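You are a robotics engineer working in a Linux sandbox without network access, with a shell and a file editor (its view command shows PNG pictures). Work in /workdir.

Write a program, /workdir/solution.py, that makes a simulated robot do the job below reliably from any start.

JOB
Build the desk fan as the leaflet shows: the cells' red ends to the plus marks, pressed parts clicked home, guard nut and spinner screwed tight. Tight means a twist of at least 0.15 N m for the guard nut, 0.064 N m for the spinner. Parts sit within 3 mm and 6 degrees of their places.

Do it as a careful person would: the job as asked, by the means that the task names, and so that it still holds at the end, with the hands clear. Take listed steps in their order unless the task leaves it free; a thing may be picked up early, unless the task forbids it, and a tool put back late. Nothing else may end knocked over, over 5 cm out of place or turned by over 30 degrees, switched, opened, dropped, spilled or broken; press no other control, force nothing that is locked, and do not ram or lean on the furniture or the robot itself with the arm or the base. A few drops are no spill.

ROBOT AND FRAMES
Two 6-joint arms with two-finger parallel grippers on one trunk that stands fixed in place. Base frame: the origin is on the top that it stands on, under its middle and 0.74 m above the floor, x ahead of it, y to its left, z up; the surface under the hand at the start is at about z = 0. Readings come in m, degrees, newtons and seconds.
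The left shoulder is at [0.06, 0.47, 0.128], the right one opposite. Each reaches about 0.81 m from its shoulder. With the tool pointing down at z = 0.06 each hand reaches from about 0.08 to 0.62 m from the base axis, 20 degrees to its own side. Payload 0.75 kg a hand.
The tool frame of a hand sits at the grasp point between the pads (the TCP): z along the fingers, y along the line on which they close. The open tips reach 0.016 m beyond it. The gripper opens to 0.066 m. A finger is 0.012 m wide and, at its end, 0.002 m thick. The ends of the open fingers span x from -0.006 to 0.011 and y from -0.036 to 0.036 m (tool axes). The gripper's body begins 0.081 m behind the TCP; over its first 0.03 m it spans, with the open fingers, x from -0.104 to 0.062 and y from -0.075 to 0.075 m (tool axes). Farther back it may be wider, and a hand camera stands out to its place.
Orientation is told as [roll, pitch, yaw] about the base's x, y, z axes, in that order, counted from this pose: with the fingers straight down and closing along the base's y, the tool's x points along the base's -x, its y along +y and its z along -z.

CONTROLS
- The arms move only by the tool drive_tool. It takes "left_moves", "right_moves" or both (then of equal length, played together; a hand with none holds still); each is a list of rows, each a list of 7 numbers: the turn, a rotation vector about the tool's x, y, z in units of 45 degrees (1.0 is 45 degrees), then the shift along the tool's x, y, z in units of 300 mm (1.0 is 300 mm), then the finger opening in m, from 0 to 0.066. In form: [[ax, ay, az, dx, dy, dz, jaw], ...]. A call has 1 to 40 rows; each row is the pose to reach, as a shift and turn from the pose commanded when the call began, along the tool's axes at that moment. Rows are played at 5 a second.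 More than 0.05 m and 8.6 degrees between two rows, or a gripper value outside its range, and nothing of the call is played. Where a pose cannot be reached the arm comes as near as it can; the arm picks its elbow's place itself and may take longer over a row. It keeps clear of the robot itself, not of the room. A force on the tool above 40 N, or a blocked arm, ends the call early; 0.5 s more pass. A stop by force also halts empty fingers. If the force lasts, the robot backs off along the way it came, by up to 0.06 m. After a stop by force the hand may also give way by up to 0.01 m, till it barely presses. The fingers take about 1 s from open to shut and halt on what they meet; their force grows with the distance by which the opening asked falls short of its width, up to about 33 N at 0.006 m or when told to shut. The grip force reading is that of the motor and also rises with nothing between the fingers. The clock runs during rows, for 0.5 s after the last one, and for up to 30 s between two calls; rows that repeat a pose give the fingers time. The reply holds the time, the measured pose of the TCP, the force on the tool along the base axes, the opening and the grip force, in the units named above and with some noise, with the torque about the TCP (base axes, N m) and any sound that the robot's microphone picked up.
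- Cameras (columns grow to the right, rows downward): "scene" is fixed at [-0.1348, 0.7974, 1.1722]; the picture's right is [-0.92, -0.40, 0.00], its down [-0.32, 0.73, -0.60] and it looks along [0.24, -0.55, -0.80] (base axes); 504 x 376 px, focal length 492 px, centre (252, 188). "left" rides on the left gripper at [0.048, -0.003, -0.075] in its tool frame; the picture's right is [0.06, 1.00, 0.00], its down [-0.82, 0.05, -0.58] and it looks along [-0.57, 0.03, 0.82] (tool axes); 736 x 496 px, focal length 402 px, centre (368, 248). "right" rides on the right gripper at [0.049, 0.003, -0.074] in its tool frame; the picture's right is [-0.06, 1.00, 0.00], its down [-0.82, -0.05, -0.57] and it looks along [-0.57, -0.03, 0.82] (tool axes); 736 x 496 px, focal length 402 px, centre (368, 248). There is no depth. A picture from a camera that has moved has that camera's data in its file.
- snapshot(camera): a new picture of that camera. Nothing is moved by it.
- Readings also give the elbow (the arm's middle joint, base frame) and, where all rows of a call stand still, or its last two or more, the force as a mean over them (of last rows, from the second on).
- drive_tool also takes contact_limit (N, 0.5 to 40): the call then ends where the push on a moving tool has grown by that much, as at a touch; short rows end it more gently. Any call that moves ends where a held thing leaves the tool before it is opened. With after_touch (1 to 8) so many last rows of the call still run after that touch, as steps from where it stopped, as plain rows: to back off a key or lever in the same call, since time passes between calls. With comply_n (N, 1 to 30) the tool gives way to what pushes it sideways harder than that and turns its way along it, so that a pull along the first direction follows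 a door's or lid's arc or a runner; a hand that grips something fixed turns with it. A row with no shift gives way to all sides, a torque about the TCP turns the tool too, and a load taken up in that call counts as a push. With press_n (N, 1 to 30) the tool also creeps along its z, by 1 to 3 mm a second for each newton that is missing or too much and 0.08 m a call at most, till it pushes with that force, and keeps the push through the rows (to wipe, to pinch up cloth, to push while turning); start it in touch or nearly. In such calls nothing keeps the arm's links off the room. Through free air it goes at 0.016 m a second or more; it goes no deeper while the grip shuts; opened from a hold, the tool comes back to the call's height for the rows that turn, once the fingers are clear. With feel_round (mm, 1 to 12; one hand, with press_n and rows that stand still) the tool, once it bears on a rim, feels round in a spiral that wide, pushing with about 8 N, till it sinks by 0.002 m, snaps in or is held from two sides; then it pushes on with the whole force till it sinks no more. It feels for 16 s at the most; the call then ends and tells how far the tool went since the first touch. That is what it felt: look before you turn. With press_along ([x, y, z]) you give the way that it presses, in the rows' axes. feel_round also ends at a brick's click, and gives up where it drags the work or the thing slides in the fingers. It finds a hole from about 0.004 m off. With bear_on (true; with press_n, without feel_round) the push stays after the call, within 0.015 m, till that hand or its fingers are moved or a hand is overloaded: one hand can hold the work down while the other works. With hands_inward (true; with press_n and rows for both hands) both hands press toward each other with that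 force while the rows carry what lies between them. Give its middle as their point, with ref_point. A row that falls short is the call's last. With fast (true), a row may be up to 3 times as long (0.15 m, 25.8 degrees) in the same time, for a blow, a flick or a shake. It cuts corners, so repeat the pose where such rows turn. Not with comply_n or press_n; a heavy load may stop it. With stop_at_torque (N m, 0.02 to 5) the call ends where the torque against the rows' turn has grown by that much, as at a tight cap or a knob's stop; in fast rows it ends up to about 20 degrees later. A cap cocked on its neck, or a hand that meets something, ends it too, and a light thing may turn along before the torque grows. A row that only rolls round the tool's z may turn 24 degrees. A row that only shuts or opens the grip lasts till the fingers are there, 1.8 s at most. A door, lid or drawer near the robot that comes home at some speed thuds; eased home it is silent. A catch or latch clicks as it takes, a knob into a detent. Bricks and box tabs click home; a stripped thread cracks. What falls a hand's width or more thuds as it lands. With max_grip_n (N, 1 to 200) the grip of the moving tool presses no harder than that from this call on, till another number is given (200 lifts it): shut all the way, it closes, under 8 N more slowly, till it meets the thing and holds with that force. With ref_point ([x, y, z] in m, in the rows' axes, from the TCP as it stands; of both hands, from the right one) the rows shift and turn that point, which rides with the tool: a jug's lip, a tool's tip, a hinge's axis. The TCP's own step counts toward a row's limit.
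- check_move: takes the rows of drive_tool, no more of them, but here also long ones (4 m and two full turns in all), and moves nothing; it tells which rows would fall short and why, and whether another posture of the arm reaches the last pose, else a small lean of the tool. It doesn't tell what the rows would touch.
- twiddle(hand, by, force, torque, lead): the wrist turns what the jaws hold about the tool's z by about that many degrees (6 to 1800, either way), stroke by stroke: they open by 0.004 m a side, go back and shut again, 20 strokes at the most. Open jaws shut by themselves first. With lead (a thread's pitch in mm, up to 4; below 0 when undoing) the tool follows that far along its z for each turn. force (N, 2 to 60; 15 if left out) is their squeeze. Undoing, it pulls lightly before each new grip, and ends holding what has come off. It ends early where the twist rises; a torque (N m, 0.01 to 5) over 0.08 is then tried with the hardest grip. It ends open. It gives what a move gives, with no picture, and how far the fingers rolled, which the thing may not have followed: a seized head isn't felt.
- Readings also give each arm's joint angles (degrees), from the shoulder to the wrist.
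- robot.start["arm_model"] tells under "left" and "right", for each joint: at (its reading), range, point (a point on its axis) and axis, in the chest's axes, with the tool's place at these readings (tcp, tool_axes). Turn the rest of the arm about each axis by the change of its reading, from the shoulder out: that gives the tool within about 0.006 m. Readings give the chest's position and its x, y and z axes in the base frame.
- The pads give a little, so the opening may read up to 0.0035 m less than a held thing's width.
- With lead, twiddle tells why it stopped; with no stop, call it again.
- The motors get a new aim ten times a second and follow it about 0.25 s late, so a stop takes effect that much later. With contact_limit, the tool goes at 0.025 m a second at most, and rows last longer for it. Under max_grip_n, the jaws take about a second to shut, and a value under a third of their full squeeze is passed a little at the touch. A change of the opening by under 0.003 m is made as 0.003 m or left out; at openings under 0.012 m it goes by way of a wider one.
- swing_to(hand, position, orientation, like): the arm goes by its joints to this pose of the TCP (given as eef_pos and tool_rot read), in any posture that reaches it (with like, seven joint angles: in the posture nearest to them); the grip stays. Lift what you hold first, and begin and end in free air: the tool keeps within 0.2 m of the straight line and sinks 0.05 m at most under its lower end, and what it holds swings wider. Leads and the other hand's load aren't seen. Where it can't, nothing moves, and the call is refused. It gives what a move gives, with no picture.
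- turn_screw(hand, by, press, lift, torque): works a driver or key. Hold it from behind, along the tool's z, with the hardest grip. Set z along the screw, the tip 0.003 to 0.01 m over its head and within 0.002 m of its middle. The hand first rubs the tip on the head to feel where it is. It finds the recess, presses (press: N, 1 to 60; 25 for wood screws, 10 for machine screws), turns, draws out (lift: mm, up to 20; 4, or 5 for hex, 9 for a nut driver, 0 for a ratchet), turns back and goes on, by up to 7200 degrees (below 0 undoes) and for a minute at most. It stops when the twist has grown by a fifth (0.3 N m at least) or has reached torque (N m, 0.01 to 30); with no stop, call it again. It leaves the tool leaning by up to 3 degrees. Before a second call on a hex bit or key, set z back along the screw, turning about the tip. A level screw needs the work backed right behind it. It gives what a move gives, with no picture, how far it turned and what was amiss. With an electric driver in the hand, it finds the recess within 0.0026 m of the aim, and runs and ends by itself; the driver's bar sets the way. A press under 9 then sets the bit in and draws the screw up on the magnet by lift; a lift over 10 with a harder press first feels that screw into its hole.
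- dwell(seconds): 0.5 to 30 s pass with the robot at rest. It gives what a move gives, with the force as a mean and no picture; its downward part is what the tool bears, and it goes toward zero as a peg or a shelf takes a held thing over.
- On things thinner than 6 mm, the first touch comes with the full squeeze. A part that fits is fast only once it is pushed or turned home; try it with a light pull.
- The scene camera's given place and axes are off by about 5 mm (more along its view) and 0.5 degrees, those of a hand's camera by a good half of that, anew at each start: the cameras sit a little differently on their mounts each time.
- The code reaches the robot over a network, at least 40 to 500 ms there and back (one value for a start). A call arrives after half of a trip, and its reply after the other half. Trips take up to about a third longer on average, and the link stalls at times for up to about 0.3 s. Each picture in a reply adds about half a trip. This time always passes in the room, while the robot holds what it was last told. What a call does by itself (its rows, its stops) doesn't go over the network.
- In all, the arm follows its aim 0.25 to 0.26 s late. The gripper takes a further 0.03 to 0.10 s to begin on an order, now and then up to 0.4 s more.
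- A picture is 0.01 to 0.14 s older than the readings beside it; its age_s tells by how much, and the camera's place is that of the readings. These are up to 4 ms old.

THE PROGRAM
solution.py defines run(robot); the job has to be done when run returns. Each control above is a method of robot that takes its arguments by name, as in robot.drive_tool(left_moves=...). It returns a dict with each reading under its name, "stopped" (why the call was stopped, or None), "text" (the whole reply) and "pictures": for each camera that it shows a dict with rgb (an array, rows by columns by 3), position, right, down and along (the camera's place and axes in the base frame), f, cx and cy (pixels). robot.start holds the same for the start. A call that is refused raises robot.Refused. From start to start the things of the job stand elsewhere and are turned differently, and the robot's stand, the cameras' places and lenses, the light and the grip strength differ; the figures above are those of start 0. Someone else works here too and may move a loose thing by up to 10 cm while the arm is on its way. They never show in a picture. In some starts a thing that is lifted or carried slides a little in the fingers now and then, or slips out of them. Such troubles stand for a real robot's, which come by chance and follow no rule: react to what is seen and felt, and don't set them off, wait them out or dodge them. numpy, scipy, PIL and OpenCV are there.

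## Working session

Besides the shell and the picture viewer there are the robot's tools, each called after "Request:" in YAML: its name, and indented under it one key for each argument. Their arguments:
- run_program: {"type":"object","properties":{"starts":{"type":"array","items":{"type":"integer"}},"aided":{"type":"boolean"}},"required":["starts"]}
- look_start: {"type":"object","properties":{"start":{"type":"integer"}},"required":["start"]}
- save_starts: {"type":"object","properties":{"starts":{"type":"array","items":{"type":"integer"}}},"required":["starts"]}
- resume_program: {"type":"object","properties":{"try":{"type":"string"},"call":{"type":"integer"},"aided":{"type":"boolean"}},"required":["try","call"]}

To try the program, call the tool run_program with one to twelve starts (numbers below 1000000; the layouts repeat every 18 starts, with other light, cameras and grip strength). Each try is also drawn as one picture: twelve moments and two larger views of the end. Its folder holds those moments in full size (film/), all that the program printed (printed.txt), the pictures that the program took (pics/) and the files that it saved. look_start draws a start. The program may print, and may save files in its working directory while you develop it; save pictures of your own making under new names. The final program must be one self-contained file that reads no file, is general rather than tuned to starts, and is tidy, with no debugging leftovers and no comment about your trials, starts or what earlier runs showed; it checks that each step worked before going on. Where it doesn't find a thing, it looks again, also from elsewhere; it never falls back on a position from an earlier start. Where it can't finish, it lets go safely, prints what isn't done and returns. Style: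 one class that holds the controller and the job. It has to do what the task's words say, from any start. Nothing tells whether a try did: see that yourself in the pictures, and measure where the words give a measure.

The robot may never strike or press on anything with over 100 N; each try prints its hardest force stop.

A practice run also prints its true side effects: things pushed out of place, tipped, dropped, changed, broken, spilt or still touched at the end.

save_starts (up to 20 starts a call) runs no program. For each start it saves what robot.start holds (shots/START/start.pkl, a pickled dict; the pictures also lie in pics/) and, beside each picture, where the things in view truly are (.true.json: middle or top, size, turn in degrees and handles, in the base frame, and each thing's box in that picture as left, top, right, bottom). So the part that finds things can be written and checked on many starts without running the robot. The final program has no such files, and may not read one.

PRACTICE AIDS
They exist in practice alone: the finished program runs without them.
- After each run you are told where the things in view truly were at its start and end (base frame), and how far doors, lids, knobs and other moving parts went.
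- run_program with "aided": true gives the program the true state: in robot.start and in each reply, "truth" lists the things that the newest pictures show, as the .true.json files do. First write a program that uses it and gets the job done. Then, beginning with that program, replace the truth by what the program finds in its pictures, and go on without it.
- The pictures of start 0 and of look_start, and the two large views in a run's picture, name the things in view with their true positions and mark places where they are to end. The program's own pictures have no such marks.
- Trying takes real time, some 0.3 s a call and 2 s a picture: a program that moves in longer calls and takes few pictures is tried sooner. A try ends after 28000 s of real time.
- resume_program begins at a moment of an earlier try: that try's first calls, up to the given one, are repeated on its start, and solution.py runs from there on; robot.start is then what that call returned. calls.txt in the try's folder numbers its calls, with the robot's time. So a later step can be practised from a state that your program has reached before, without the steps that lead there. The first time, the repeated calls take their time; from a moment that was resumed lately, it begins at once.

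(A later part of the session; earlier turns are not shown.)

Request:
run_program:
  starts: [342,348,350,351,353,356,357,358,359]
  aided: true

```text
start 342: the program ran to its end; ended at 1738 s after 920 calls; force stops 0; side effects: none; picture: runs/034_start342/film.png
truly, at the start (base frame, m): weighted foot middle [0.365, 0.078, 0.017], turned -88.0 degrees; back guard middle [0.401, 0.257, 0.022], turned -91.0 degrees; three-blade propeller middle [0.319, 0.436, 0.01], turned 154.0 degrees; front guard middle [0.393, -0.106, 0.021], turned -86.0 degrees; long cell middle [0.202, 0.291, 0.009], turned 166.0 degrees; long cell middle [0.135, 0.03, 0.009], turned 43.0 degrees; battery lid middle [0.15, 0.124, 0.009], turned 155.0 degrees; speed knob middle [0.216, 0.338, 0.007], turned 164.0 degrees; yoke middle [0.155, -0.051, 0.029], turned -52.0 degrees; motor pod middle [0.208, -0.362, 0.044], turned 18.0 degrees; guard nut middle [0.131, -0.199, 0.006], turned -144.0 degrees; spinner middle [0.121, -0.275, 0.008], turned 92.0 degrees; rim clip middle [0.465, 0.015, 0.007], turned 144.0 degrees; centre cap middle [0.42, -0.284, 0.005], turned 126.0 degrees; long cell rest middle [0.275, 0.205, 0.004], turned -90.0 degrees; yoke rest middle [0.275, -0.065, 0.006], turned -90.0 degrees
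truly, at the end (base frame, m): weighted foot middle [0.269, 0.028, 0.017], turned 178.0 degrees; back guard middle [0.268, -0.005, 0.114], turned 179.0 degrees; three-blade propeller middle [0.268, -0.009, 0.119], turned 178.0 degrees; front guard middle [0.268, -0.006, 0.145], turned 179.0 degrees; battery lid middle [0.27, 0.058, 0.024], turned 178.0 degrees; speed knob middle [0.22, -0.025, 0.029], turned 122.0 degrees; yoke middle [0.268, -0.005, 0.05], turned -2.0 degrees; motor pod middle [0.268, -0.005, 0.092], turned 178.0 degrees; guard nut middle [0.268, -0.005, 0.101], turned 168.0 degrees; spinner middle [0.268, -0.005, 0.137], turned 73.0 degrees; rim clip middle [0.192, -0.003, 0.135], turned 15.0 degrees; rim clip middle [0.345, -0.007, 0.135], turned -178.0 degrees; centre cap middle [0.268, -0.006, 0.165], turned 161.0 degrees; scent pad middle [0.31, 0.58, 0.005], turned -90.0 degrees; scent cap middle [0.365, 0.615, 0.007], turned -90.0 degrees; back grille middle [0.445, 0.63, 0.015], turned -90.0 degrees
The fan is built.

start 348: the program ran to its end; ended at 2138 s after 1046 calls; force stops 0; side effects: none; picture: runs/034_start348/film.png
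truly, at the start (base frame, m): weighted foot middle [0.307, 0.025, 0.017], turned -97.0 degrees; back guard middle [0.365, 0.205, 0.022], turned -90.0 degrees; three-blade propeller middle [0.369, 0.409, 0.01], turned -82.0 degrees; front guard middle [0.349, -0.196, 0.021], turned -97.0 degrees; long cell middle [0.253, 0.343, 0.009], turned 60.0 degrees; long cell middle [0.102, 0.059, 0.009], turned 114.0 degrees; battery lid middle [0.061, 0.284, 0.009], turned -112.0 degrees; speed knob middle [0.205, 0.223, 0.007], turned 13.0 degrees; yoke middle [0.153, -0.032, 0.029], turned -178.0 degrees; motor pod middle [0.071, -0.271, 0.044], turned -42.0 degrees; guard nut middle [0.242, -0.398, 0.006], turned 134.0 degrees; spinner middle [0.441, -0.429, 0.008], turned 143.0 degrees; rim clip middle [0.052, -0.149, 0.007], turned -124.0 degrees; centre cap middle [0.138, -0.119, 0.005], turned 57.0 degrees; desk fan leaflet middle [0.539, 0.02, 0.133], turned -90.0 degrees; long cell rest middle [0.225, 0.155, 0.004], turned -90.0 degrees
truly, at the end (base frame, m): weighted foot middle [0.271, 0.034, 0.017], turned 179.0 degrees; back guard middle [0.27, 0.001, 0.114], turned 179.0 degrees; three-blade propeller middle [0.274, 0.003, 0.119], turned -61.0 degrees; front guard middle [0.27, 0.001, 0.145], turned 179.0 degrees; battery lid middle [0.272, 0.064, 0.024], turned -2.0 degrees; speed knob middle [0.222, -0.019, 0.029], turned -7.0 degrees; yoke middle [0.27, 0.001, 0.05], turned 179.0 degrees; motor pod middle [0.27, 0.001, 0.092], turned 179.0 degrees; guard nut middle [0.27, 0.001, 0.101], turned 160.0 degrees; spinner middle [0.27, 0.001, 0.137], turned 142.0 degrees; rim clip middle [0.193, 0.003, 0.135], turned -23.0 degrees; rim clip middle [0.347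, -0.001, 0.135], turned 81.0 degrees; centre cap middle [0.27, 0.001, 0.165], turned 33.0 degrees; scent pad middle [0.26, 0.53, 0.005], turned -90.0 degrees; scent cap middle [0.315, 0.565, 0.007], turned -90.0 degrees; speed wheel middle [0.26, 0.6, 0.006], turned -90.0 degrees
The fan is built.

start 350: the program ran to its end; ended at 1868 s after 1101 calls; force stops 2, the hardest at 40 N; side effects: none; picture: runs/034_start350/film.png
truly, at the start (base frame, m): weighted foot middle [0.373, 0.076, 0.017], turned -4.0 degrees; back guard middle [0.415, 0.255, 0.022], turned -90.0 degrees; three-blade propeller middle [0.373, 0.47, 0.01], turned -154.0 degrees; front guard middle [0.397, -0.116, 0.021], turned 93.0 degrees; long cell middle [0.239, -0.007, 0.009], turned -171.0 degrees; long cell middle [0.096, 0.349, 0.009], turned 115.0 degrees; battery lid middle [0.219, 0.306, 0.009], turned -38.0 degrees; speed knob middle [0.254, 0.404, 0.007], turned -64.0 degrees; yoke middle [0.097, -0.217, 0.029], turned -6.0 degrees; motor pod middle [0.499, -0.337, 0.044], turned -109.0 degrees; guard nut middle [0.17, -0.169, 0.006], turned 176.0 degrees; spinner middle [0.428, -0.243, 0.008], turned -82.0 degrees; rim clip middle [0.342, -0.38, 0.007], turned -129.0 degrees; rim clip middle [0.359, -0.238, 0.007], turned 120.0 degrees; centre cap middle [0.104, 0.011, 0.005], turned 165.0 degrees; long cell rest middle [0.275, 0.205, 0.004], turned -90.0 degrees
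truly, at the end (base frame, m): weighted foot middle [0.251, 0.034, 0.017], turned 179.0 degrees; back guard middle [0.25, 0.001, 0.114], turned 178.0 degrees; three-blade propeller middle [0.25, -0.003, 0.119], turned 179.0 degrees; front guard middle [0.25, 0.001, 0.145], turned -2.0 degrees; battery lid middle [0.251, 0.064, 0.024], turned -1.0 degrees; speed knob middle [0.202, -0.019, 0.029], turned -123.0 degrees; yoke middle [0.25, 0.001, 0.05], turned -1.0 degrees; motor pod middle [0.25, 0.001, 0.092], turned 179.0 degrees; guard nut middle [0.25, 0.001, 0.101], turned 132.0 degrees; rim clip middle [0.327, -0.001, 0.135], turned -153.0 degrees; rim clip middle [0.173, 0.003, 0.135], turned -101.0 degrees; centre cap middle [0.25, 0.001, 0.165], turned 145.0 degrees; scent cap middle [0.365, 0.615, 0.007], turned -90.0 degrees; speed wheel middle [0.31, 0.65, 0.006], turned -90.0 degrees; long cell rest middle [0.275, 0.205, 0.004], turned -90.0 degrees; back grille middle [0.445, 0.63, 0.015], turned -90.0 degrees
Trouble with fitting the cell: the cell slipped out of the fingers at its place.
The fan is built.

start 351: the program ran to its end; ended at 1725 s after 1017 calls; force stops 0; side effects: none; picture: runs/034_start351/film.png
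truly, at the start (base frame, m): weighted foot middle [0.365, 0.026, 0.017], turned -98.0 degrees; back guard middle [0.465, 0.205, 0.022], turned -90.0 degrees; three-blade propeller middle [0.561, 0.434, 0.01], turned 77.0 degrees; front guard middle [0.437, -0.183, 0.021], turned -92.0 degrees; long cell middle [0.299, 0.409, 0.009], turned 176.0 degrees; long cell middle [0.351, 0.261, 0.009], turned 179.0 degrees; battery lid middle [0.217, 0.074, 0.009], turned 4.0 degrees; speed knob middle [0.224, 0.145, 0.007], turned 136.0 degrees; yoke middle [0.224, -0.126, 0.029], turned -4.0 degrees; motor pod middle [0.376, -0.458, 0.044], turned -30.0 degrees; guard nut middle [0.536, -0.329, 0.006], turned 59.0 degrees; spinner middle [0.307, -0.192, 0.008], turned -138.0 degrees; rim clip middle [0.302, -0.323, 0.007], turned -129.0 degrees; rim clip middle [0.49, -0.053, 0.007], turned 107.0 degrees; centre cap middle [0.444, -0.328, 0.005], turned -131.0 degrees; yoke rest middle [0.325, -0.115, 0.006], turned -90.0 degrees
truly, at the end (base frame, m): weighted foot middle [0.234, 0.038, 0.017], turned 180.0 degrees; back guard middle [0.233, 0.005, 0.114], turned 180.0 degrees; three-blade propeller middle [0.23, 0.007, 0.119], turned 61.0 degrees; front guard middle [0.233, 0.005, 0.145], turned 0.0 degrees; battery lid middle [0.234, 0.068, 0.024], turned -1.0 degrees; speed knob middle [0.185, -0.016, 0.029], turned 117.0 degrees; yoke middle [0.233, 0.005, 0.05], turned 0.0 degrees; motor pod middle [0.233, 0.005, 0.092], turned -1.0 degrees; guard nut middle [0.233, 0.005, 0.101], turned 79.0 degrees; spinner middle [0.233, 0.005, 0.137], turned -113.0 degrees; rim clip middle [0.31, 0.004, 0.135], turned -166.0 degrees; rim clip middle [0.156, 0.005,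 0.135], turned -113.0 degrees; centre cap middle [0.233, 0.005, 0.165], turned -71.0 degrees; scent pad middle [0.36, 0.53, 0.005], turned -90.0 degrees; speed wheel middle [0.36, 0.6, 0.006], turned -90.0 degrees; scent cap middle [0.415, 0.565, 0.007], turned -90.0 degrees
The fan is built.

start 353: the program ran to its end; ended at 1891 s after 1148 calls; force stops 0; side effects: none; picture: runs/034_start353/film.png
truly, at the start (base frame, m): weighted foot middle [0.384, 0.011, 0.017], turned -90.0 degrees; back guard middle [0.455, 0.238, 0.022], turned -88.0 degrees; three-blade propeller middle [0.547, 0.448, 0.01], turned 36.0 degrees; front guard middle [0.451, -0.173, 0.021], turned -97.0 degrees; long cell middle [0.493, -0.017, 0.009], turned -98.0 degrees; long cell middle [0.181, 0.067, 0.009], turned -22.0 degrees; battery lid middle [0.206, 0.356, 0.009], turned 23.0 degrees; speed knob middle [0.268, 0.221, 0.007], turned -177.0 degrees; yoke middle [0.41, -0.319, 0.029], turned -106.0 degrees; motor pod middle [0.211, -0.278, 0.044], turned -71.0 degrees; guard nut middle [0.228, -0.384, 0.006], turned -164.0 degrees; spinner middle [0.305, -0.27, 0.008], turned -120.0 degrees; rim clip middle [0.328, -0.228, 0.007], turned -12.0 degrees; rim clip middle [0.574, -0.257, 0.007], turned -91.0 degrees; centre cap middle [0.566, -0.335, 0.005], turned -148.0 degrees; yoke rest middle [0.325, -0.115, 0.006], turned -90.0 degrees
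truly, at the end (base frame, m): weighted foot middle [0.229, -0.045, 0.017], turned 0.0 degrees; back guard middle [0.228, -0.012, 0.114], turned 180.0 degrees; three-blade propeller middle [0.232, -0.014, 0.119], turned -118.0 degrees; front guard middle [0.228, -0.013, 0.145], turned 180.0 degrees; battery lid middle [0.229, -0.075, 0.024], turned -180.0 degrees; speed knob middle [0.277, 0.009, 0.029], turned 162.0 degrees; yoke middle [0.229, -0.012, 0.05], turned -180.0 degrees; motor pod middle [0.228, -0.012, 0.092], turned 180.0 degrees; guard nut middle [0.228, -0.012, 0.101], turned -135.0 degrees; rim clip middle [0.305, -0.013, 0.135], turned -53.0 degrees; rim clip middle [0.151, -0.012, 0.135], turned -112.0 degrees; centre cap middle [0.228, -0.013, 0.165], turned -86.0 degrees; scent cap middle [0.415, 0.565, 0.007], turned -90.0 degrees; short cell middle [0.37, 0.675, 0.013], turned -90.0 degrees; back grille middle [0.495, 0.58, 0.015], turned -90.0 degrees; short cell rest middle [0.37, 0.675, 0.004], turned 0.0 degrees
Trouble with fitting the second cell: the cell does not go in.
The fan is built.

start 356: the program ran to its end; ended at 1779 s after 991 calls; force stops 0; side effects: none; picture: runs/034_start356/film.png
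truly, at the start (base frame, m): weighted foot middle [0.274, 0.082, 0.017], turned -83.0 degrees; back guard middle [0.315, 0.255, 0.022], turned -90.0 degrees; three-blade propeller middle [0.378, 0.482, 0.01], turned 99.0 degrees; front guard middle [0.315, -0.115, 0.021], turned -90.0 degrees; long cell middle [0.203, 0.215, 0.013], turned -77.0 degrees; long cell middle [0.196, -0.14, 0.009], turned 27.0 degrees; battery lid middle [0.248, 0.437, 0.009], turned 82.0 degrees; speed knob middle [0.081, 0.273, 0.007], turned -122.0 degrees; yoke middle [0.074, 0.134, 0.029], turned -171.0 degrees; motor pod middle [0.085, -0.119, 0.044], turned -54.0 degrees; guard nut middle [0.186, -0.22, 0.006], turned -116.0 degrees; spinner middle [0.167, 0.024, 0.008], turned 27.0 degrees; rim clip middle [0.209, -0.364, 0.007], turned 129.0 degrees; rim clip middle [0.414, -0.226, 0.007], turned -71.0 degrees; centre cap middle [0.303, -0.304, 0.005], turned 126.0 degrees; desk fan leaflet middle [0.49, 0.074, 0.133], turned -90.0 degrees
truly, at the end (base frame, m): weighted foot middle [0.222, 0.044, 0.017], turned 180.0 degrees; back guard middle [0.222, 0.012, 0.114], turned 180.0 degrees; three-blade propeller middle [0.218, 0.013, 0.119], turned 63.0 degrees; front guard middle [0.222, 0.011, 0.145], turned 180.0 degrees; battery lid middle [0.223, 0.074, 0.024], turned 179.0 degrees; speed knob middle [0.174, -0.009, 0.029], turned -122.0 degrees; yoke middle [0.222, 0.011, 0.05], turned 0.0 degrees; motor pod middle [0.222, 0.011, 0.092], turned 0.0 degrees; guard nut middle [0.222, 0.011, 0.101], turned -125.0 degrees; spinner middle [0.222, 0.011, 0.137], turned -28.0 degrees; rim clip middle [0.299, 0.011, 0.135], turned 90.0 degrees; rim clip middle [0.145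, 0.012, 0.135], turned -93.0 degrees; centre cap middle [0.222, 0.011, 0.165], turned 169.0 degrees; scent pad middle [0.21, 0.58, 0.005], turned -90.0 degrees; scent cap middle [0.265, 0.615, 0.007], turned -90.0 degrees; back grille middle [0.345, 0.63, 0.015], turned -90.0 degrees
Trouble with fitting the nut: the nut is not where it was.
The fan is built.

start 357: the program ran to its end; ended at 1781 s after 995 calls; force stops 0; side effects: none; picture: runs/034_start357/film.png
truly, at the start (base frame, m): weighted foot middle [0.325, 0.013, 0.017], turned -174.0 degrees; back guard middle [0.356, 0.215, 0.022], turned -89.0 degrees; three-blade propeller middle [0.372, 0.402, 0.01], turned 57.0 degrees; front guard middle [0.365, -0.165, 0.021], turned -90.0 degrees; long cell middle [0.185, 0.025, 0.009], turned 145.0 degrees; long cell middle [0.082, 0.166, 0.009], turned 0.0 degrees; battery lid middle [0.223, 0.305, 0.009], turned 24.0 degrees; speed knob middle [0.08, 0.112, 0.007], turned 107.0 degrees; yoke middle [0.039, -0.1, 0.029], turned -7.0 degrees; motor pod middle [0.234, -0.199, 0.044], turned -9.0 degrees; guard nut middle [0.14, -0.244, 0.006], turned 82.0 degrees; spinner middle [0.214, -0.453, 0.008], turned 75.0 degrees; rim clip middle [0.159, -0.378, 0.007], turned -150.0 degrees; rim clip middle [0.11, -0.161, 0.007], turned -15.0 degrees; centre cap middle [0.499, -0.257, 0.005], turned -116.0 degrees; desk fan leaflet middle [0.539, 0.02, 0.133], turned -90.0 degrees
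truly, at the end (base frame, m): weighted foot middle [0.238, 0.035, 0.017], turned 179.0 degrees; back guard middle [0.238, 0.003, 0.114], turned 180.0 degrees; three-blade propeller middle [0.234, 0.005, 0.119], turned 61.0 degrees; front guard middle [0.238, 0.002, 0.145], turned 0.0 degrees; battery lid middle [0.238, 0.065, 0.024], turned -1.0 degrees; speed knob middle [0.189, -0.018, 0.029], turned 107.0 degrees; yoke middle [0.237, 0.002, 0.05], turned 0.0 degrees; motor pod middle [0.237, 0.002, 0.092], turned 0.0 degrees; guard nut middle [0.237, 0.002, 0.101], turned 37.0 degrees; spinner middle [0.237, 0.002, 0.137], turned 91.0 degrees; rim clip middle [0.315, 0.002, 0.135], turned -11.0 degrees; rim clip middle [0.161, 0.003, 0.135], turned -96.0 degrees; centre cap middle [0.238, 0.002, 0.165], turned -74.0 degrees; scent pad middle [0.26, 0.53, 0.005], turned -90.0 degrees; scent cap middle [0.315, 0.565, 0.007], turned -90.0 degrees; long cell rest middle [0.225, 0.155, 0.004], turned -90.0 degrees
Trouble with fitting the cell: the cell is not where it was.
The fan is built.

start 358: the program ran to its end; ended at 2319 s after 1221 calls; force stops 1, the hardest at 40 N; side effects: none; picture: runs/034_start358/film.png
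truly, at the start (base frame, m): weighted foot middle [0.444, 0.002, 0.017], turned -93.0 degrees; back guard middle [0.465, 0.205, 0.022], turned -90.0 degrees; three-blade propeller middle [0.509, 0.446, 0.01], turned -45.0 degrees; front guard middle [0.438, -0.193, 0.021], turned -95.0 degrees; long cell middle [0.197, 0.238, 0.009], turned -69.0 degrees; long cell middle [0.19, 0.138, 0.009], turned 165.0 degrees; battery lid middle [0.18, -0.006, 0.009], turned 5.0 degrees; speed knob middle [0.323, 0.005, 0.007], turned -126.0 degrees; yoke middle [0.169, -0.218, 0.029], turned -68.0 degrees; motor pod middle [0.238, -0.118, 0.044], turned -22.0 degrees; guard nut middle [0.292, -0.344, 0.006], turned 60.0 degrees; spinner middle [0.208, -0.305, 0.008], turned 3.0 degrees; rim clip middle [0.494, -0.35, 0.007], turned -137.0 degrees; centre cap middle [0.604, -0.264, 0.005], turned 13.0 degrees; long cell rest middle [0.325, 0.155, 0.004], turned -90.0 degrees; yoke rest middle [0.325, -0.115, 0.006], turned -90.0 degrees
truly, at the end (base frame, m): weighted foot middle [0.192, -0.026, 0.017], turned -139.0 degrees; back guard middle [0.214, -0.051, 0.114], turned -140.0 degrees; three-blade propeller middle [0.215, -0.047, 0.119], turned -16.0 degrees; front guard middle [0.211, -0.05, 0.151], turned -116.0 degrees; battery lid middle [0.173, -0.003, 0.024], turned -139.0 degrees; yoke middle [0.214, -0.051, 0.05], turned -139.0 degrees; motor pod middle [0.214, -0.051, 0.092], turned 41.0 degrees; guard nut middle [0.214, -0.051, 0.101], turned 150.0 degrees; spinner middle [0.214, -0.051, 0.137], turned 73.0 degrees; rim clip middle [0.494, -0.35, 0.007], turned -137.0 degrees; centre cap middle [0.604, -0.264, 0.005], turned 13.0 degrees; speed wheel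 middle [0.36, 0.6, 0.006], turned -90.0 degrees; scent cap middle [0.415, 0.565, 0.007], turned -90.0 degrees; short cell middle [0.37, 0.675, 0.013], turned -90.0 degrees; back grille middle [0.495, 0.58, 0.015], turned -90.0 degrees; short cell rest middle [0.37, 0.675, 0.004], turned 0.0 degrees
Trouble with fitting the cell: the fan had moved.
Trouble with fitting the second cell: the cell sits askew.
Trouble with fitting the clip: the fan had moved.
Trouble with fitting the clip: the fan had moved.
Trouble with fitting the clip: the right hand does not get to its place.
Trouble with fitting the clip: the fan had moved.
Trouble with fitting the clip: the right hand does not get to its place.
Trouble with fitting the clip: the fan had moved.
Trouble with fitting the clip: the fan had moved.
Trouble with fitting the clip: the fan had moved.
Not done: fitting the clip, fitting the second clip, fitting the cap.

start 359: the program ran to its end; ended at 826 s after 338 calls; force stops 0; side effects: none; picture: runs/034_start359/film.png
truly, at the start (base frame, m): weighted foot middle [0.365, 0.07, 0.017], turned -4.0 degrees; back guard middle [0.403, 0.256, 0.022], turned -87.0 degrees; three-blade propeller middle [0.579, 0.425, 0.01], turned -173.0 degrees; front guard middle [0.403, -0.118, 0.021], turned -84.0 degrees; long cell middle [0.325, 0.455, 0.009], turned 173.0 degrees; battery lid middle [0.164, 0.065, 0.009], turned -140.0 degrees; speed knob middle [0.17, 0.288, 0.007], turned 14.0 degrees; yoke middle [0.182, 0.154, 0.029], turned 159.0 degrees; motor pod middle [0.126, -0.05, 0.044], turned -1.0 degrees; guard nut middle [0.563, -0.187, 0.006], turned -125.0 degrees; spinner middle [0.42, -0.298, 0.008], turned -72.0 degrees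; rim clip middle [0.463, -0.273, 0.007], turned 68.0 degrees; centre cap middle [0.272, -0.203, 0.005], turned 99.0 degrees; yoke rest middle [0.275, -0.065, 0.006], turned -90.0 degrees; long cell rest middle [0.275, 0.205, 0.004], turned -90.0 degrees; desk fan leaflet middle [0.589, 0.07, 0.133], turned -90.0 degrees
truly, at the end (base frame, m): weighted foot middle [0.238, 0.041, 0.017], turned 180.0 degrees; back guard middle [0.403, 0.256, 0.022], turned -87.0 degrees; three-blade propeller middle [0.579, 0.425, 0.01], turned -173.0 degrees; front guard middle [0.403, -0.118, 0.021], turned -84.0 degrees; long cell middle [0.224, 0.033, 0.029], turned -178.0 degrees; long cell middle [0.325, 0.455, 0.009], turned 173.0 degrees; battery lid middle [0.196, -0.122, 0.009], turned -141.0 degrees; speed knob middle [0.17, 0.288, 0.007], turned 14.0 degrees; yoke middle [0.182, 0.154, 0.029], turned 159.0 degrees; motor pod middle [0.126, -0.05, 0.044], turned -1.0 degrees; guard nut middle [0.563, -0.187, 0.006], turned -125.0 degrees; spinner middle [0.42, -0.298, 0.008], turned -72.0 degrees; rim clip middle [0.276, -0.141, 0.007], turned 153.0 degrees; centre cap middle [0.272, -0.203, 0.005], turned 99.0 degrees; long cell rest middle [0.275, 0.205, 0.004], turned -90.0 degrees; back grille middle [0.445, 0.63, 0.015], turned -90.0 degrees
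Trouble with placing the foot: the lid is not where it was.
Trouble with fitting the cell: the cell is not where it was.
Trouble with fitting the cell: the cell slipped out of the fingers.
Trouble with fitting the cell: not found: cell.
Trouble with fitting the cell: not found: cell.
Trouble with fitting the cell: not found: cell.
Trouble with fitting the cell: not found: cell.
Trouble with fitting the cell: not found: cell.
Trouble with fitting the cell: not found: cell.
Not done: fitting the cell, fitting the second cell, fitting the lid, fitting the knob, fitting the yoke, fitting the pod, fitting the back guard, fitting the nut, fitting the propeller, fitting the spinner, fitting the front guard, fitting the clip, fitting the second clip, fitting the cap.
```

```bash
cd /workdir; sed -n '/===== frontguard0/,$p' runs/034_start358/dev.txt | cut -c1-230 | head -60
```

```text
[956 t1786 r1655 p142] ===== frontguard0
[956 t1786 r1655 p142] choose front guard [ 434.  -192.8    0. ] right lean 0 gap 58 score 13.5 q [ 37.  28.  86.   0.  67. -48.]
[958 t1791 r1658 p143]   sight front guard 0.94 0.94 500  [-0.8  0.2 -0.1]
[960 t1794 r1660 p144]   sight front guard 0.92 0.93 500  [ 0.6 -0.5  0.1]
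[969 t1806 r1667 p145]   held 0.87 500 [ 0.4  0.   0.6 -0.1  0.   0. ] gap 36.4
[971 t1813 r1672 p146]   fan  foot 0.71/34 lid 0.74/23 knob 0.42/67 yoke 0.52/179 back  0.94/265 prope 0.60/63 spinn 0.74/103 [ 0.1 -0.5  0.   1.2]
[973 t1817 r1676 p147]   held 0.87 500 [ 0.  -0.1  0.   0.   0.  -0.1] gap 36.4
[973 t1817 r1676 p147]   fan  back  0.82/350 prope 0.47/30 spinn 0.64/56 [ 0.1  0.6 -0.5 -0.6]
[976 t1821 r1680 p148]   held 0.86 500 [-0.   0.1 -0.  -0.   0.  -0. ] gap 36.4
[976 t1821 r1680 p148]   fan  back  0.81/350 prope 0.44/25 [-0.1 -0.   0.3 -0. ]
[986 t1837 r1691 p148]   push r 3 [-0.1 -0.1  0.6] F [ -3. -13.  -1.] 11.1(0.9) t(0.6) 5.4(0.8) t(0.7) 1.5(0.7)
[990 t1842 r1696 p149]   fan  lid 0.42/140 back  0.60/306 front 0.87/350 [ 0.5  0.2  0.2 -0. ] miss front guard [ 0.2 -0.  -0.1 -0.  -0.1  0. ] rise 0.0
[990 t1842 r1696 p149]   truth foot [0.194, 0.022] 179.0 [('front guard', -1, 33, 145, 0), ('spinner', -1, 33, 137, -147)]
[990 t1842 r1696 p149] ===== clip0
[990 t1842 r1696 p149] choose clip [ 234.4 -213.3    0. ] right lean 0 gap 35 score 14.0 q [ 56.   6. 126.   0.  49.  -4.]
[992 t1848 r1702 p150]   sight clip 0.77 1.00 103  [ 0.6  0.2 -0. ]
[994 t1851 r1704 p151]   sight clip 0.89 1.00 128  [-0.1 -0.2 -0. ]
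[1004 t1865 r1709 p151]   sink 10 [-0.1 -0.4  1. ]
[1008 t1869 r1713 p152]   held 0.81 68 [ 0.7 -0.  -0.2  0.   0.1  0. ] gap 13.8
[1010 t1874 r1717 p153]   fan  foot 0.93/308 knob 0.80/181 back  0.70/350 front 0.77/350 [-0.3 -0.4  0.4 -0.1]
[1012 t1878 r1720 p154]   held 0.78 67 [-0.1 -0.   0.   0.   0.   0. ] gap 13.8
[1012 t1878 r1720 p154]   fan  foot 0.96/346 lid 0.53/117 knob 0.84/180 back  0.66/234 prope 0.28/25 front 0.70/350 [-0.3  0.  -1.   0. ]
[1017 t1884 r1725 p155]   held 0.76 67 [-0. -0.  0.  0. -0. -0.] gap 13.8
[1017 t1884 r1725 p155]   fan  foot 0.97/338 lid 0.41/105 knob 0.88/180 back  0.60/191 prope 0.45/31 spinn 0.88/16 front 0.74/350 [ 0.4  0.4 -0.1 -0. ]
[1027 t1898 r1734 p155]   sink 10 [ 0.1  0.  -0.4]
[1036 t1912 r1749 p155]   push r 3 [-0.   0.3  0.6] F [ 1. 10. 15.] 6.6(1.1) t(0.6) 6.3(1.0) t(0.8) 3.8(0.2) 1.9(0.8) t(0.2) 1.2(0.1)
[1040 t1917 r1754 p156]   fan  foot 0.97/305 lid 0.47/214 knob 0.84/155 yoke 0.47/97 back  0.65/232 prope 0.33/39 spinn 0.88/24 front 0.73/350 clip 0.80/127 [-0.2 -0.1  0.1  0. ] miss clip [-0.1  0.1 -1.3  0.2 -0.1 -0. ] rise 2.2
[1040 t1917 r1754 p156] pinch 1
   #1041 drive_tool {'heard': 'thud'}
[1043 t1929 r1764 p157]   fan NOMATCH foot 0.05/256 lid 0.07/275 pod 0.07/96 back  0.36/276 nut 0.63/52 spinn 0.97/63 front 0.41/314 clip 0.00/79 [0. 0. 0. 0.]
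[1047 t1945 r1771 p158]   fan NOMATCH foot 0.17/325 lid 0.23/350 knob 0.00/115 yoke 0.22/142 pod 0.00/37 back  0.18/207 prope 0.00/77 spinn 0.46/56 front 0.21/350 [0. 0. 0. 0.]
[1047 t1945 r1771 p158]   fan NOMATCH foot 0.26/291 lid 0.15/350 knob 0.05/154 yoke 0.15/136 pod 0.11/28 back  0.20/203 prope 0.00/76 spinn 0.31/65 front 0.17/350 [0. 0. 0. 0.]
[1049 t1950 r1774 p159]   fan NOMATCH foot 0.53/235 lid 0.32/329 yoke 0.14/116 back  0.18/228 prope 0.03/65 spinn 0.44/34 front 0.22/350 clip 0.00/124 [0. 0. 0. 0.]
[1049 t1950 r1775 p159]   fan NOMATCH foot 0.53/236 lid 0.32/328 yoke 0.12/112 back  0.18/229 prope 0.03/65 spinn 0.46/35 front 0.25/350 clip 0.00/127 [0. 0. 0. 0.]
[1051 t1955 r1778 p160]   fan  foot 0.83/246 lid 0.95/185 knob 0.00/91 yoke 0.16/300 back  0.95/239 prope 0.08/60 spinn 0.50/28 front 0.46/350 [ 0.9 -0.1  0.4 -0. ]
   SETBACK the fan had moved
[1051 t1955 r1778 p160] RECOVER after the fan had moved
[1052 t1957 r1778 p160]   jaw 65.8 moved [-0.1 -0.   0.2] F [ 0. -2. -2.] 0.1
[1053 t1958 r1779 p160] pinch 1
[1057 t1974 r1786 p161]   fan  foot 0.96/245 knob 0.84/160 yoke 0.70/279 pod 0.80/142 back  0.91/270 spinn 0.59/46 front 0.56/253 clip 0.00/78 [ 0.2  0.8  0.  -0.4]
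[1059 t1978 r1788 p161]   trim [-1.4  1.7 -1.3] [ 0.4  0.4 -0.7] q [ 112.   19.  133.  -93.   88. -118.] sag [-0.1 -0.1  0.2 -0.2  0.1 -0. ]
[1060 t1979 r1788 p161]   trim [ 0.4  0.4 -0.7] [ 0.3 -0.3 -0.6] q [ 112.   19.  133.  -93.   88. -118.] sag [-0.1 -0.1  0.2 -0.4  0.1  0.1]
[1061 t1981 r1789 p161]   trim [ 0.3 -0.3 -0.6] [-0.5  0.5 -0.1] q [ 112.   19.  133.  -93.   89. -118.] sag [-0.1 -0.1  0.2 -0.3  0.1  0. ]
[1062 t1981 r1790 p162]   fan  foot 0.93/183 knob 0.85/162 yoke 0.65/282 pod 0.74/133 back  0.77/261 nut 0.74/39 spinn 0.71/65 front 0.48/286 clip 0.00/79 [ 0.2 -0.2  0.2  0.1]
[1064 t1985 r1792 p162]   jaw 16.9 moved [ 0.2 -0.1 -0.4] F [2. 0. 0.] 31.1
[1066 t1988 r1795 p162]   jaw 45.8 moved [-0.1 -0.2 -0.1] F [ 0. -0. -0.] 0.1
[1067 t1990 r1796 p162] pinched 1
[1067 t1990 r1796 p162] press front guard 1
[1070 t2000 r1801 p163]   fan NOMATCH lid 0.22/170 back  0.69/295 front 0.29/350 [0. 0. 0. 0.]
[1072 t2006 r1804 p164]   fan  foot 0.97/305 lid 0.93/267 knob 0.92/173 yoke 0.78/232 pod 0.84/86 back  0.87/193 prope 0.05/75 spinn 0.78/115 front 0.40/350 clip 0.00/114 [0.4 1.  0.3 0.2]
   SETBACK the fan had moved
[1072 t2006 r1804 p164] RECOVER after the fan had moved
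[1074 t2010 r1806 p164] pinch 1
[1076 t2018 r1810 p165]   fan  foot 0.96/236 knob 0.85/160 yoke 0.73/273 pod 0.82/138 back  0.89/254 spinn 0.60/42 front 0.62/243 clip 0.00/78 [ 0.7  1.  -0.8 -0.3]
[1078 t2022 r1812 p165]   trim [-0.5  1.5  0.5] [-0.   0.   1.8] q [ 113.   18.  133.  -93.   89. -118.] sag [-0.1 -0.2  0.2 -0.2  0.1  0.2]
[1079 t2024 r1812 p165]   trim [-0.   0.   1.8] [ 0.2 -0.2  0. ] q [ 113.   18.  133.  -92.   88. -118.] sag [-0.1 -0.2  0.2 -0.2  0.2  0.2]
[1080 t2024 r1813 p166]   fan  foot 0.95/196 knob 0.85/162 yoke 0.70/281 pod 0.73/137 back  0.91/252 nut 0.69/35 spinn 0.71/58 front 0.54/241 clip 0.00/79 [-0.  -0.3  0.6  0.1]
[1082 t2028 r1815 p166]   trim [0.  0.9 0.9] [-0.3  0.4  0.6] q [ 109.   18.  133.  -96.   86. -118.] sag [-0.1 -0.1  0.2 -0.1  0.2  0. ]
[1083 t2029 r1815 p166]   trim [-0.3  0.4  0.6] [ 1.4 -0.8 -0. ] q [ 108.   18.  133.  -96.   86. -118.] sag [ 0.  -0.1  0.2 -0.2  0.2  0. ]
[1084 t2031 r1816 p166]   trim [ 1.4 -0.8 -0. ] [-0.6 -0.1  0.3] q [ 109.   18.  133.  -96.   86. -118.] sag [-0.  -0.1  0.2 -0.3  0.2  0.1]
```

```bash
cd /workdir; sed -n '/===== cell0/,$p' runs/034_start359/dev.txt | cut -c1-230 | head -24; echo; sed -n '/===== cell0/,/===== cell1/p' runs/034_start350/dev.txt | cut -c1-250; grep -n "stopped" runs/034_start35[08]/dev.txt | cut -c1-300
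```

```text
[101 t247 r341 p32] ===== cell0
[104 t250 r344 p32] choose cell [239.6 395.    0. ] left lean 0 gap 38 score 13.9 q [-22. -14. 149.   0.  46. -11.]
[107 t258 r348 p33]   sight cell 0.73 0.68 157 BAD [-6.1  1.3  0.3]
[107 t258 r348 p33]   sight cell 0.73 0.68 157 BAD [-6.1  1.3  0.3]
[107 t258 r348 p33]   sight cell 0.73 0.68 157 BAD [-5.9  1.3  0.3]
   SETBACK the cell is not where it was
[107 t258 r348 p33] RECOVER after the cell is not where it was
[111 t264 r352 p34] stock ['cell'] [('cell', array([225., 400.,   0.]))]
[115 t270 r356 p34] choose cell [225.4 399.5   0. ] left lean 0 gap 38 score 13.9 q [-23. -17. 151.   0.  46. -12.]
[117 t272 r358 p35]   sight cell 0.99 0.99 169  [ 0.3  0.2 -0.1]
[119 t275 r361 p36]   sight cell 0.94 0.94 192  [-0.2  0.2  0. ]
[127 t286 r369 p37]   held 0.86 183 [0.8 0.  1.8 0.  0.2 0.1] gap 16.6
[129 t291 r373 p38]   fan  foot 0.98/350 [-0.1  0.4  0.2 -0. ]
   #130 drive_tool {'stopped': 'stopped in row 4 (left hand): the held thing left the tool; the commanded pose is now the measured one'}
   SETBACK the cell slipped out of the fingers
[132 t296 r376 p38] RECOVER after the cell slipped out of the fingers
[136 t302 r381 p39] stock ['cell'] []
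[138 t307 r385 p40] stock ['cell'] []
[140 t312 r388 p41] stock ['cell'] []
[142 t321 r393 p42] stock ['cell'] []
[154 t348 r411 p48] stock ['cell'] []
[167 t380 r431 p54] stock ['cell'] []
   SETBACK not found: cell
[167 t380 r431 p54] RECOVER after not found: cell

[93 t206 r307 p30] ===== cell0
[93 t206 r307 p30] choose cell [180.5 -79.5   0. ] right lean 0 gap 38 score 12.8 q [  73.   20.  104.    0.   56. -117.]
[95 t209 r309 p31]   sight cell 0.98 0.98 177  [-0.3 -0.2  0. ]
[97 t211 r312 p32]   sight cell 0.86 0.87 247  [ 0.   0.2 -0. ]
[109 t225 r321 p33]   held 0.81 205 [ 0.3 -0.1  0.4 -0.   0.1  0.1] gap 16.6
[111 t228 r325 p34]   fan  foot 0.99/346 [ 0.   0.6 -0.1  0.1]
[113 t230 r328 p35]   held 0.80 204 [-0.  -0.1  0.   0.1  0.1 -0.2] gap 16.6
[113 t230 r328 p35]   fan  foot 0.93/302 [ 0.4 -0.5 -0.4 -0. ]
[116 t233 r331 p36]   held 0.79 204 [-0.  -0.   0.1  0.1  0.1 -0. ] gap 16.6
[116 t233 r331 p36]   fan  foot 0.98/304 [ 0.   0.1 -0.  -0. ]
   #121 drive_tool {'stopped': 'stopped in row 3 (right hand): the held thing left the tool; the commanded pose is now the measured one'}
   SETBACK the cell slipped out of the fingers at its place
[123 t242 r339 p36] RECOVER after the cell slipped out of the fingers at its place
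[126 t245 r342 p37]   fan NOMATCH  [0. 0. 0. 0.] miss cell [0. 0. 0. 0. 0. 0.] rise 0.0
[129 t255 r347 p38]   fan  foot 0.91/350 [ 0.3 -1.1  0.9 -0. ]
[131 t257 r349 p39]   fan  foot 0.96/350 ? 0.90/243 [-0.4 -0.1 -0.3  0. ] miss cell [-2.8  4.2 -0.8 -1.   0.8 -2. ] rise 0.0
[133 t261 r352 p40]   fan  foot 0.96/350 ? 0.86/260 [ 0.1 -0.   0.2  0. ] miss cell [-0.8 -0.1  3.   0.6 -2.2 -5.1] rise 0.0
[133 t261 r353 p40] choose cell [251.4  81.1  14. ] left lean 0 gap 23 score 7.9 q [-62.  23.  95.  -2.  62. -56.]
[135 t264 r356 p41]   fan  foot 0.94/350 ? 0.89/236 [ 0.   0.1 -0.   0.1] miss cell [-1.2 -0.6  2.3 -0.2 -0.1 -5.6] rise 0.0
[137 t267 r358 p42]   fan  foot 0.92/350 ? 0.81/245 [ 0.2 -0.5 -0.2 -0.1] miss cell [-2.1 -0.3  1.2  0.7 -0.  -5.4] rise 0.0
[144 t274 r365 p43]   held 0.73 204 [ 1.2  0.  -2.5  0.2  2.6  0. ] gap 16.6
[146 t277 r368 p44]   held 0.86 203 [ 1.7 -0.1 -2.5  0.   2.4 -0. ] gap 16.6
[154 t287 r377 p45]   sight cell 0.89 0.94 248  [-0.1  0.5  0.1]
[154 t287 r377 p45] choose cell [159.5 160.5   0. ] left lean 0 gap 38 score 13.3 q [-72.   7. 123.   0.  50. -67.]
[156 t289 r379 p46]   sight cell 0.89 0.94 246  [-0.1 -0.1 -0. ]
[158 t291 r381 p47]   sight cell 0.91 0.93 244  [0.  0.2 0.1]
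[169 t304 r390 p48]   held 0.89 200 [ 0.5  0.  -0.1 -0.   0.1 -0. ] gap 16.6
[171 t306 r392 p49]   fan  foot 0.99/350 [-0.2  0.2  0.1  0. ]
[173 t308 r395 p50]   held 0.80 200 [-0.1 -0.   0.1 -0.1 -0.   0.1] gap 16.6
[173 t308 r396 p50]   fan  foot 0.89/350 [-0.1 -0.2 -0.2  0. ]
[176 t311 r399 p51]   held 0.80 200 [ 0.   0.   0.1 -0.1  0.1  0. ] gap 16.6
[176 t311 r399 p51]   fan  foot 0.91/350 [ 0.4 -0.  -0.1 -0.1]
[187 t325 r409 p51]   push l 3 [-0.5 -0.3  4.3] F [ 2. -2.  8.] 9.0(0.9) 6.0(0.5) 5.5(0.4) 5.1(0.6) 4.9(0.7) 4.5(0.7) 4.5(0.7)
[188 t327 r410 p51]   push l 7 [-0.5  0.5  2. ] F [ 1. -2.  9.] 
   #189 drive_tool {'heard': 'snap'}
[189 t328 r412 p51]   push l 7 [-0.6  0.5 -0. ] F [ 3. -4. 10.] 
[192 t333 r415 p51]   truth foot [0.251, 0.034] 180.0 [('cell', -1, -43, 40, 0)]
[192 t333 r415 p51] ===== cell1
runs/034_start350/dev.txt:37:   #121 drive_tool {'stopped': 'stopped in row 3 (right hand): the held thing left the tool; the commanded pose is now the measured one'}
runs/034_start350/dev.txt:197:   #641 drive_tool {'stopped': 'stopped in row 5 (right hand): the torque grew by the amount asked; the commanded pose is now the measured one'}
runs/034_start350/dev.txt:243:   #843 drive_tool {'stopped': 'stopped in row 35 (right hand): the torque grew by the amount asked; the commanded pose is now the measured one'}
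runs/034_start350/dev.txt:334:   #1057 drive_tool {'stopped': 'stopped in row 4 (left hand): the force on the tool passed its limit at 40 N (the readings are from after the stop); the commanded pose is now the measured one'}
runs/034_start350/dev.txt:337:   #1060 drive_tool {'stopped': 'stopped in row 3 (left hand): the force on the tool passed its limit at 40 N (the readings are from after the stop); the commanded pose is now the measured one'}
runs/034_start358/dev.txt:83:   #260 drive_tool {'stopped': 'stopped in row 3 (left hand): the force on the tool passed its limit at 40 N (the readings are from after the stop); the commanded pose is now the measured one'}
runs/034_start358/dev.txt:217:   #711 drive_tool {'stopped': 'stopped in row 6 (right hand): the torque grew by the amount asked; the commanded pose is now the measured one'}
runs/034_start358/dev.txt:265:   #946 drive_tool {'stopped': 'stopped in row 5 (right hand): the torque grew by the amount asked; the commanded pose is now the measured one'}
```

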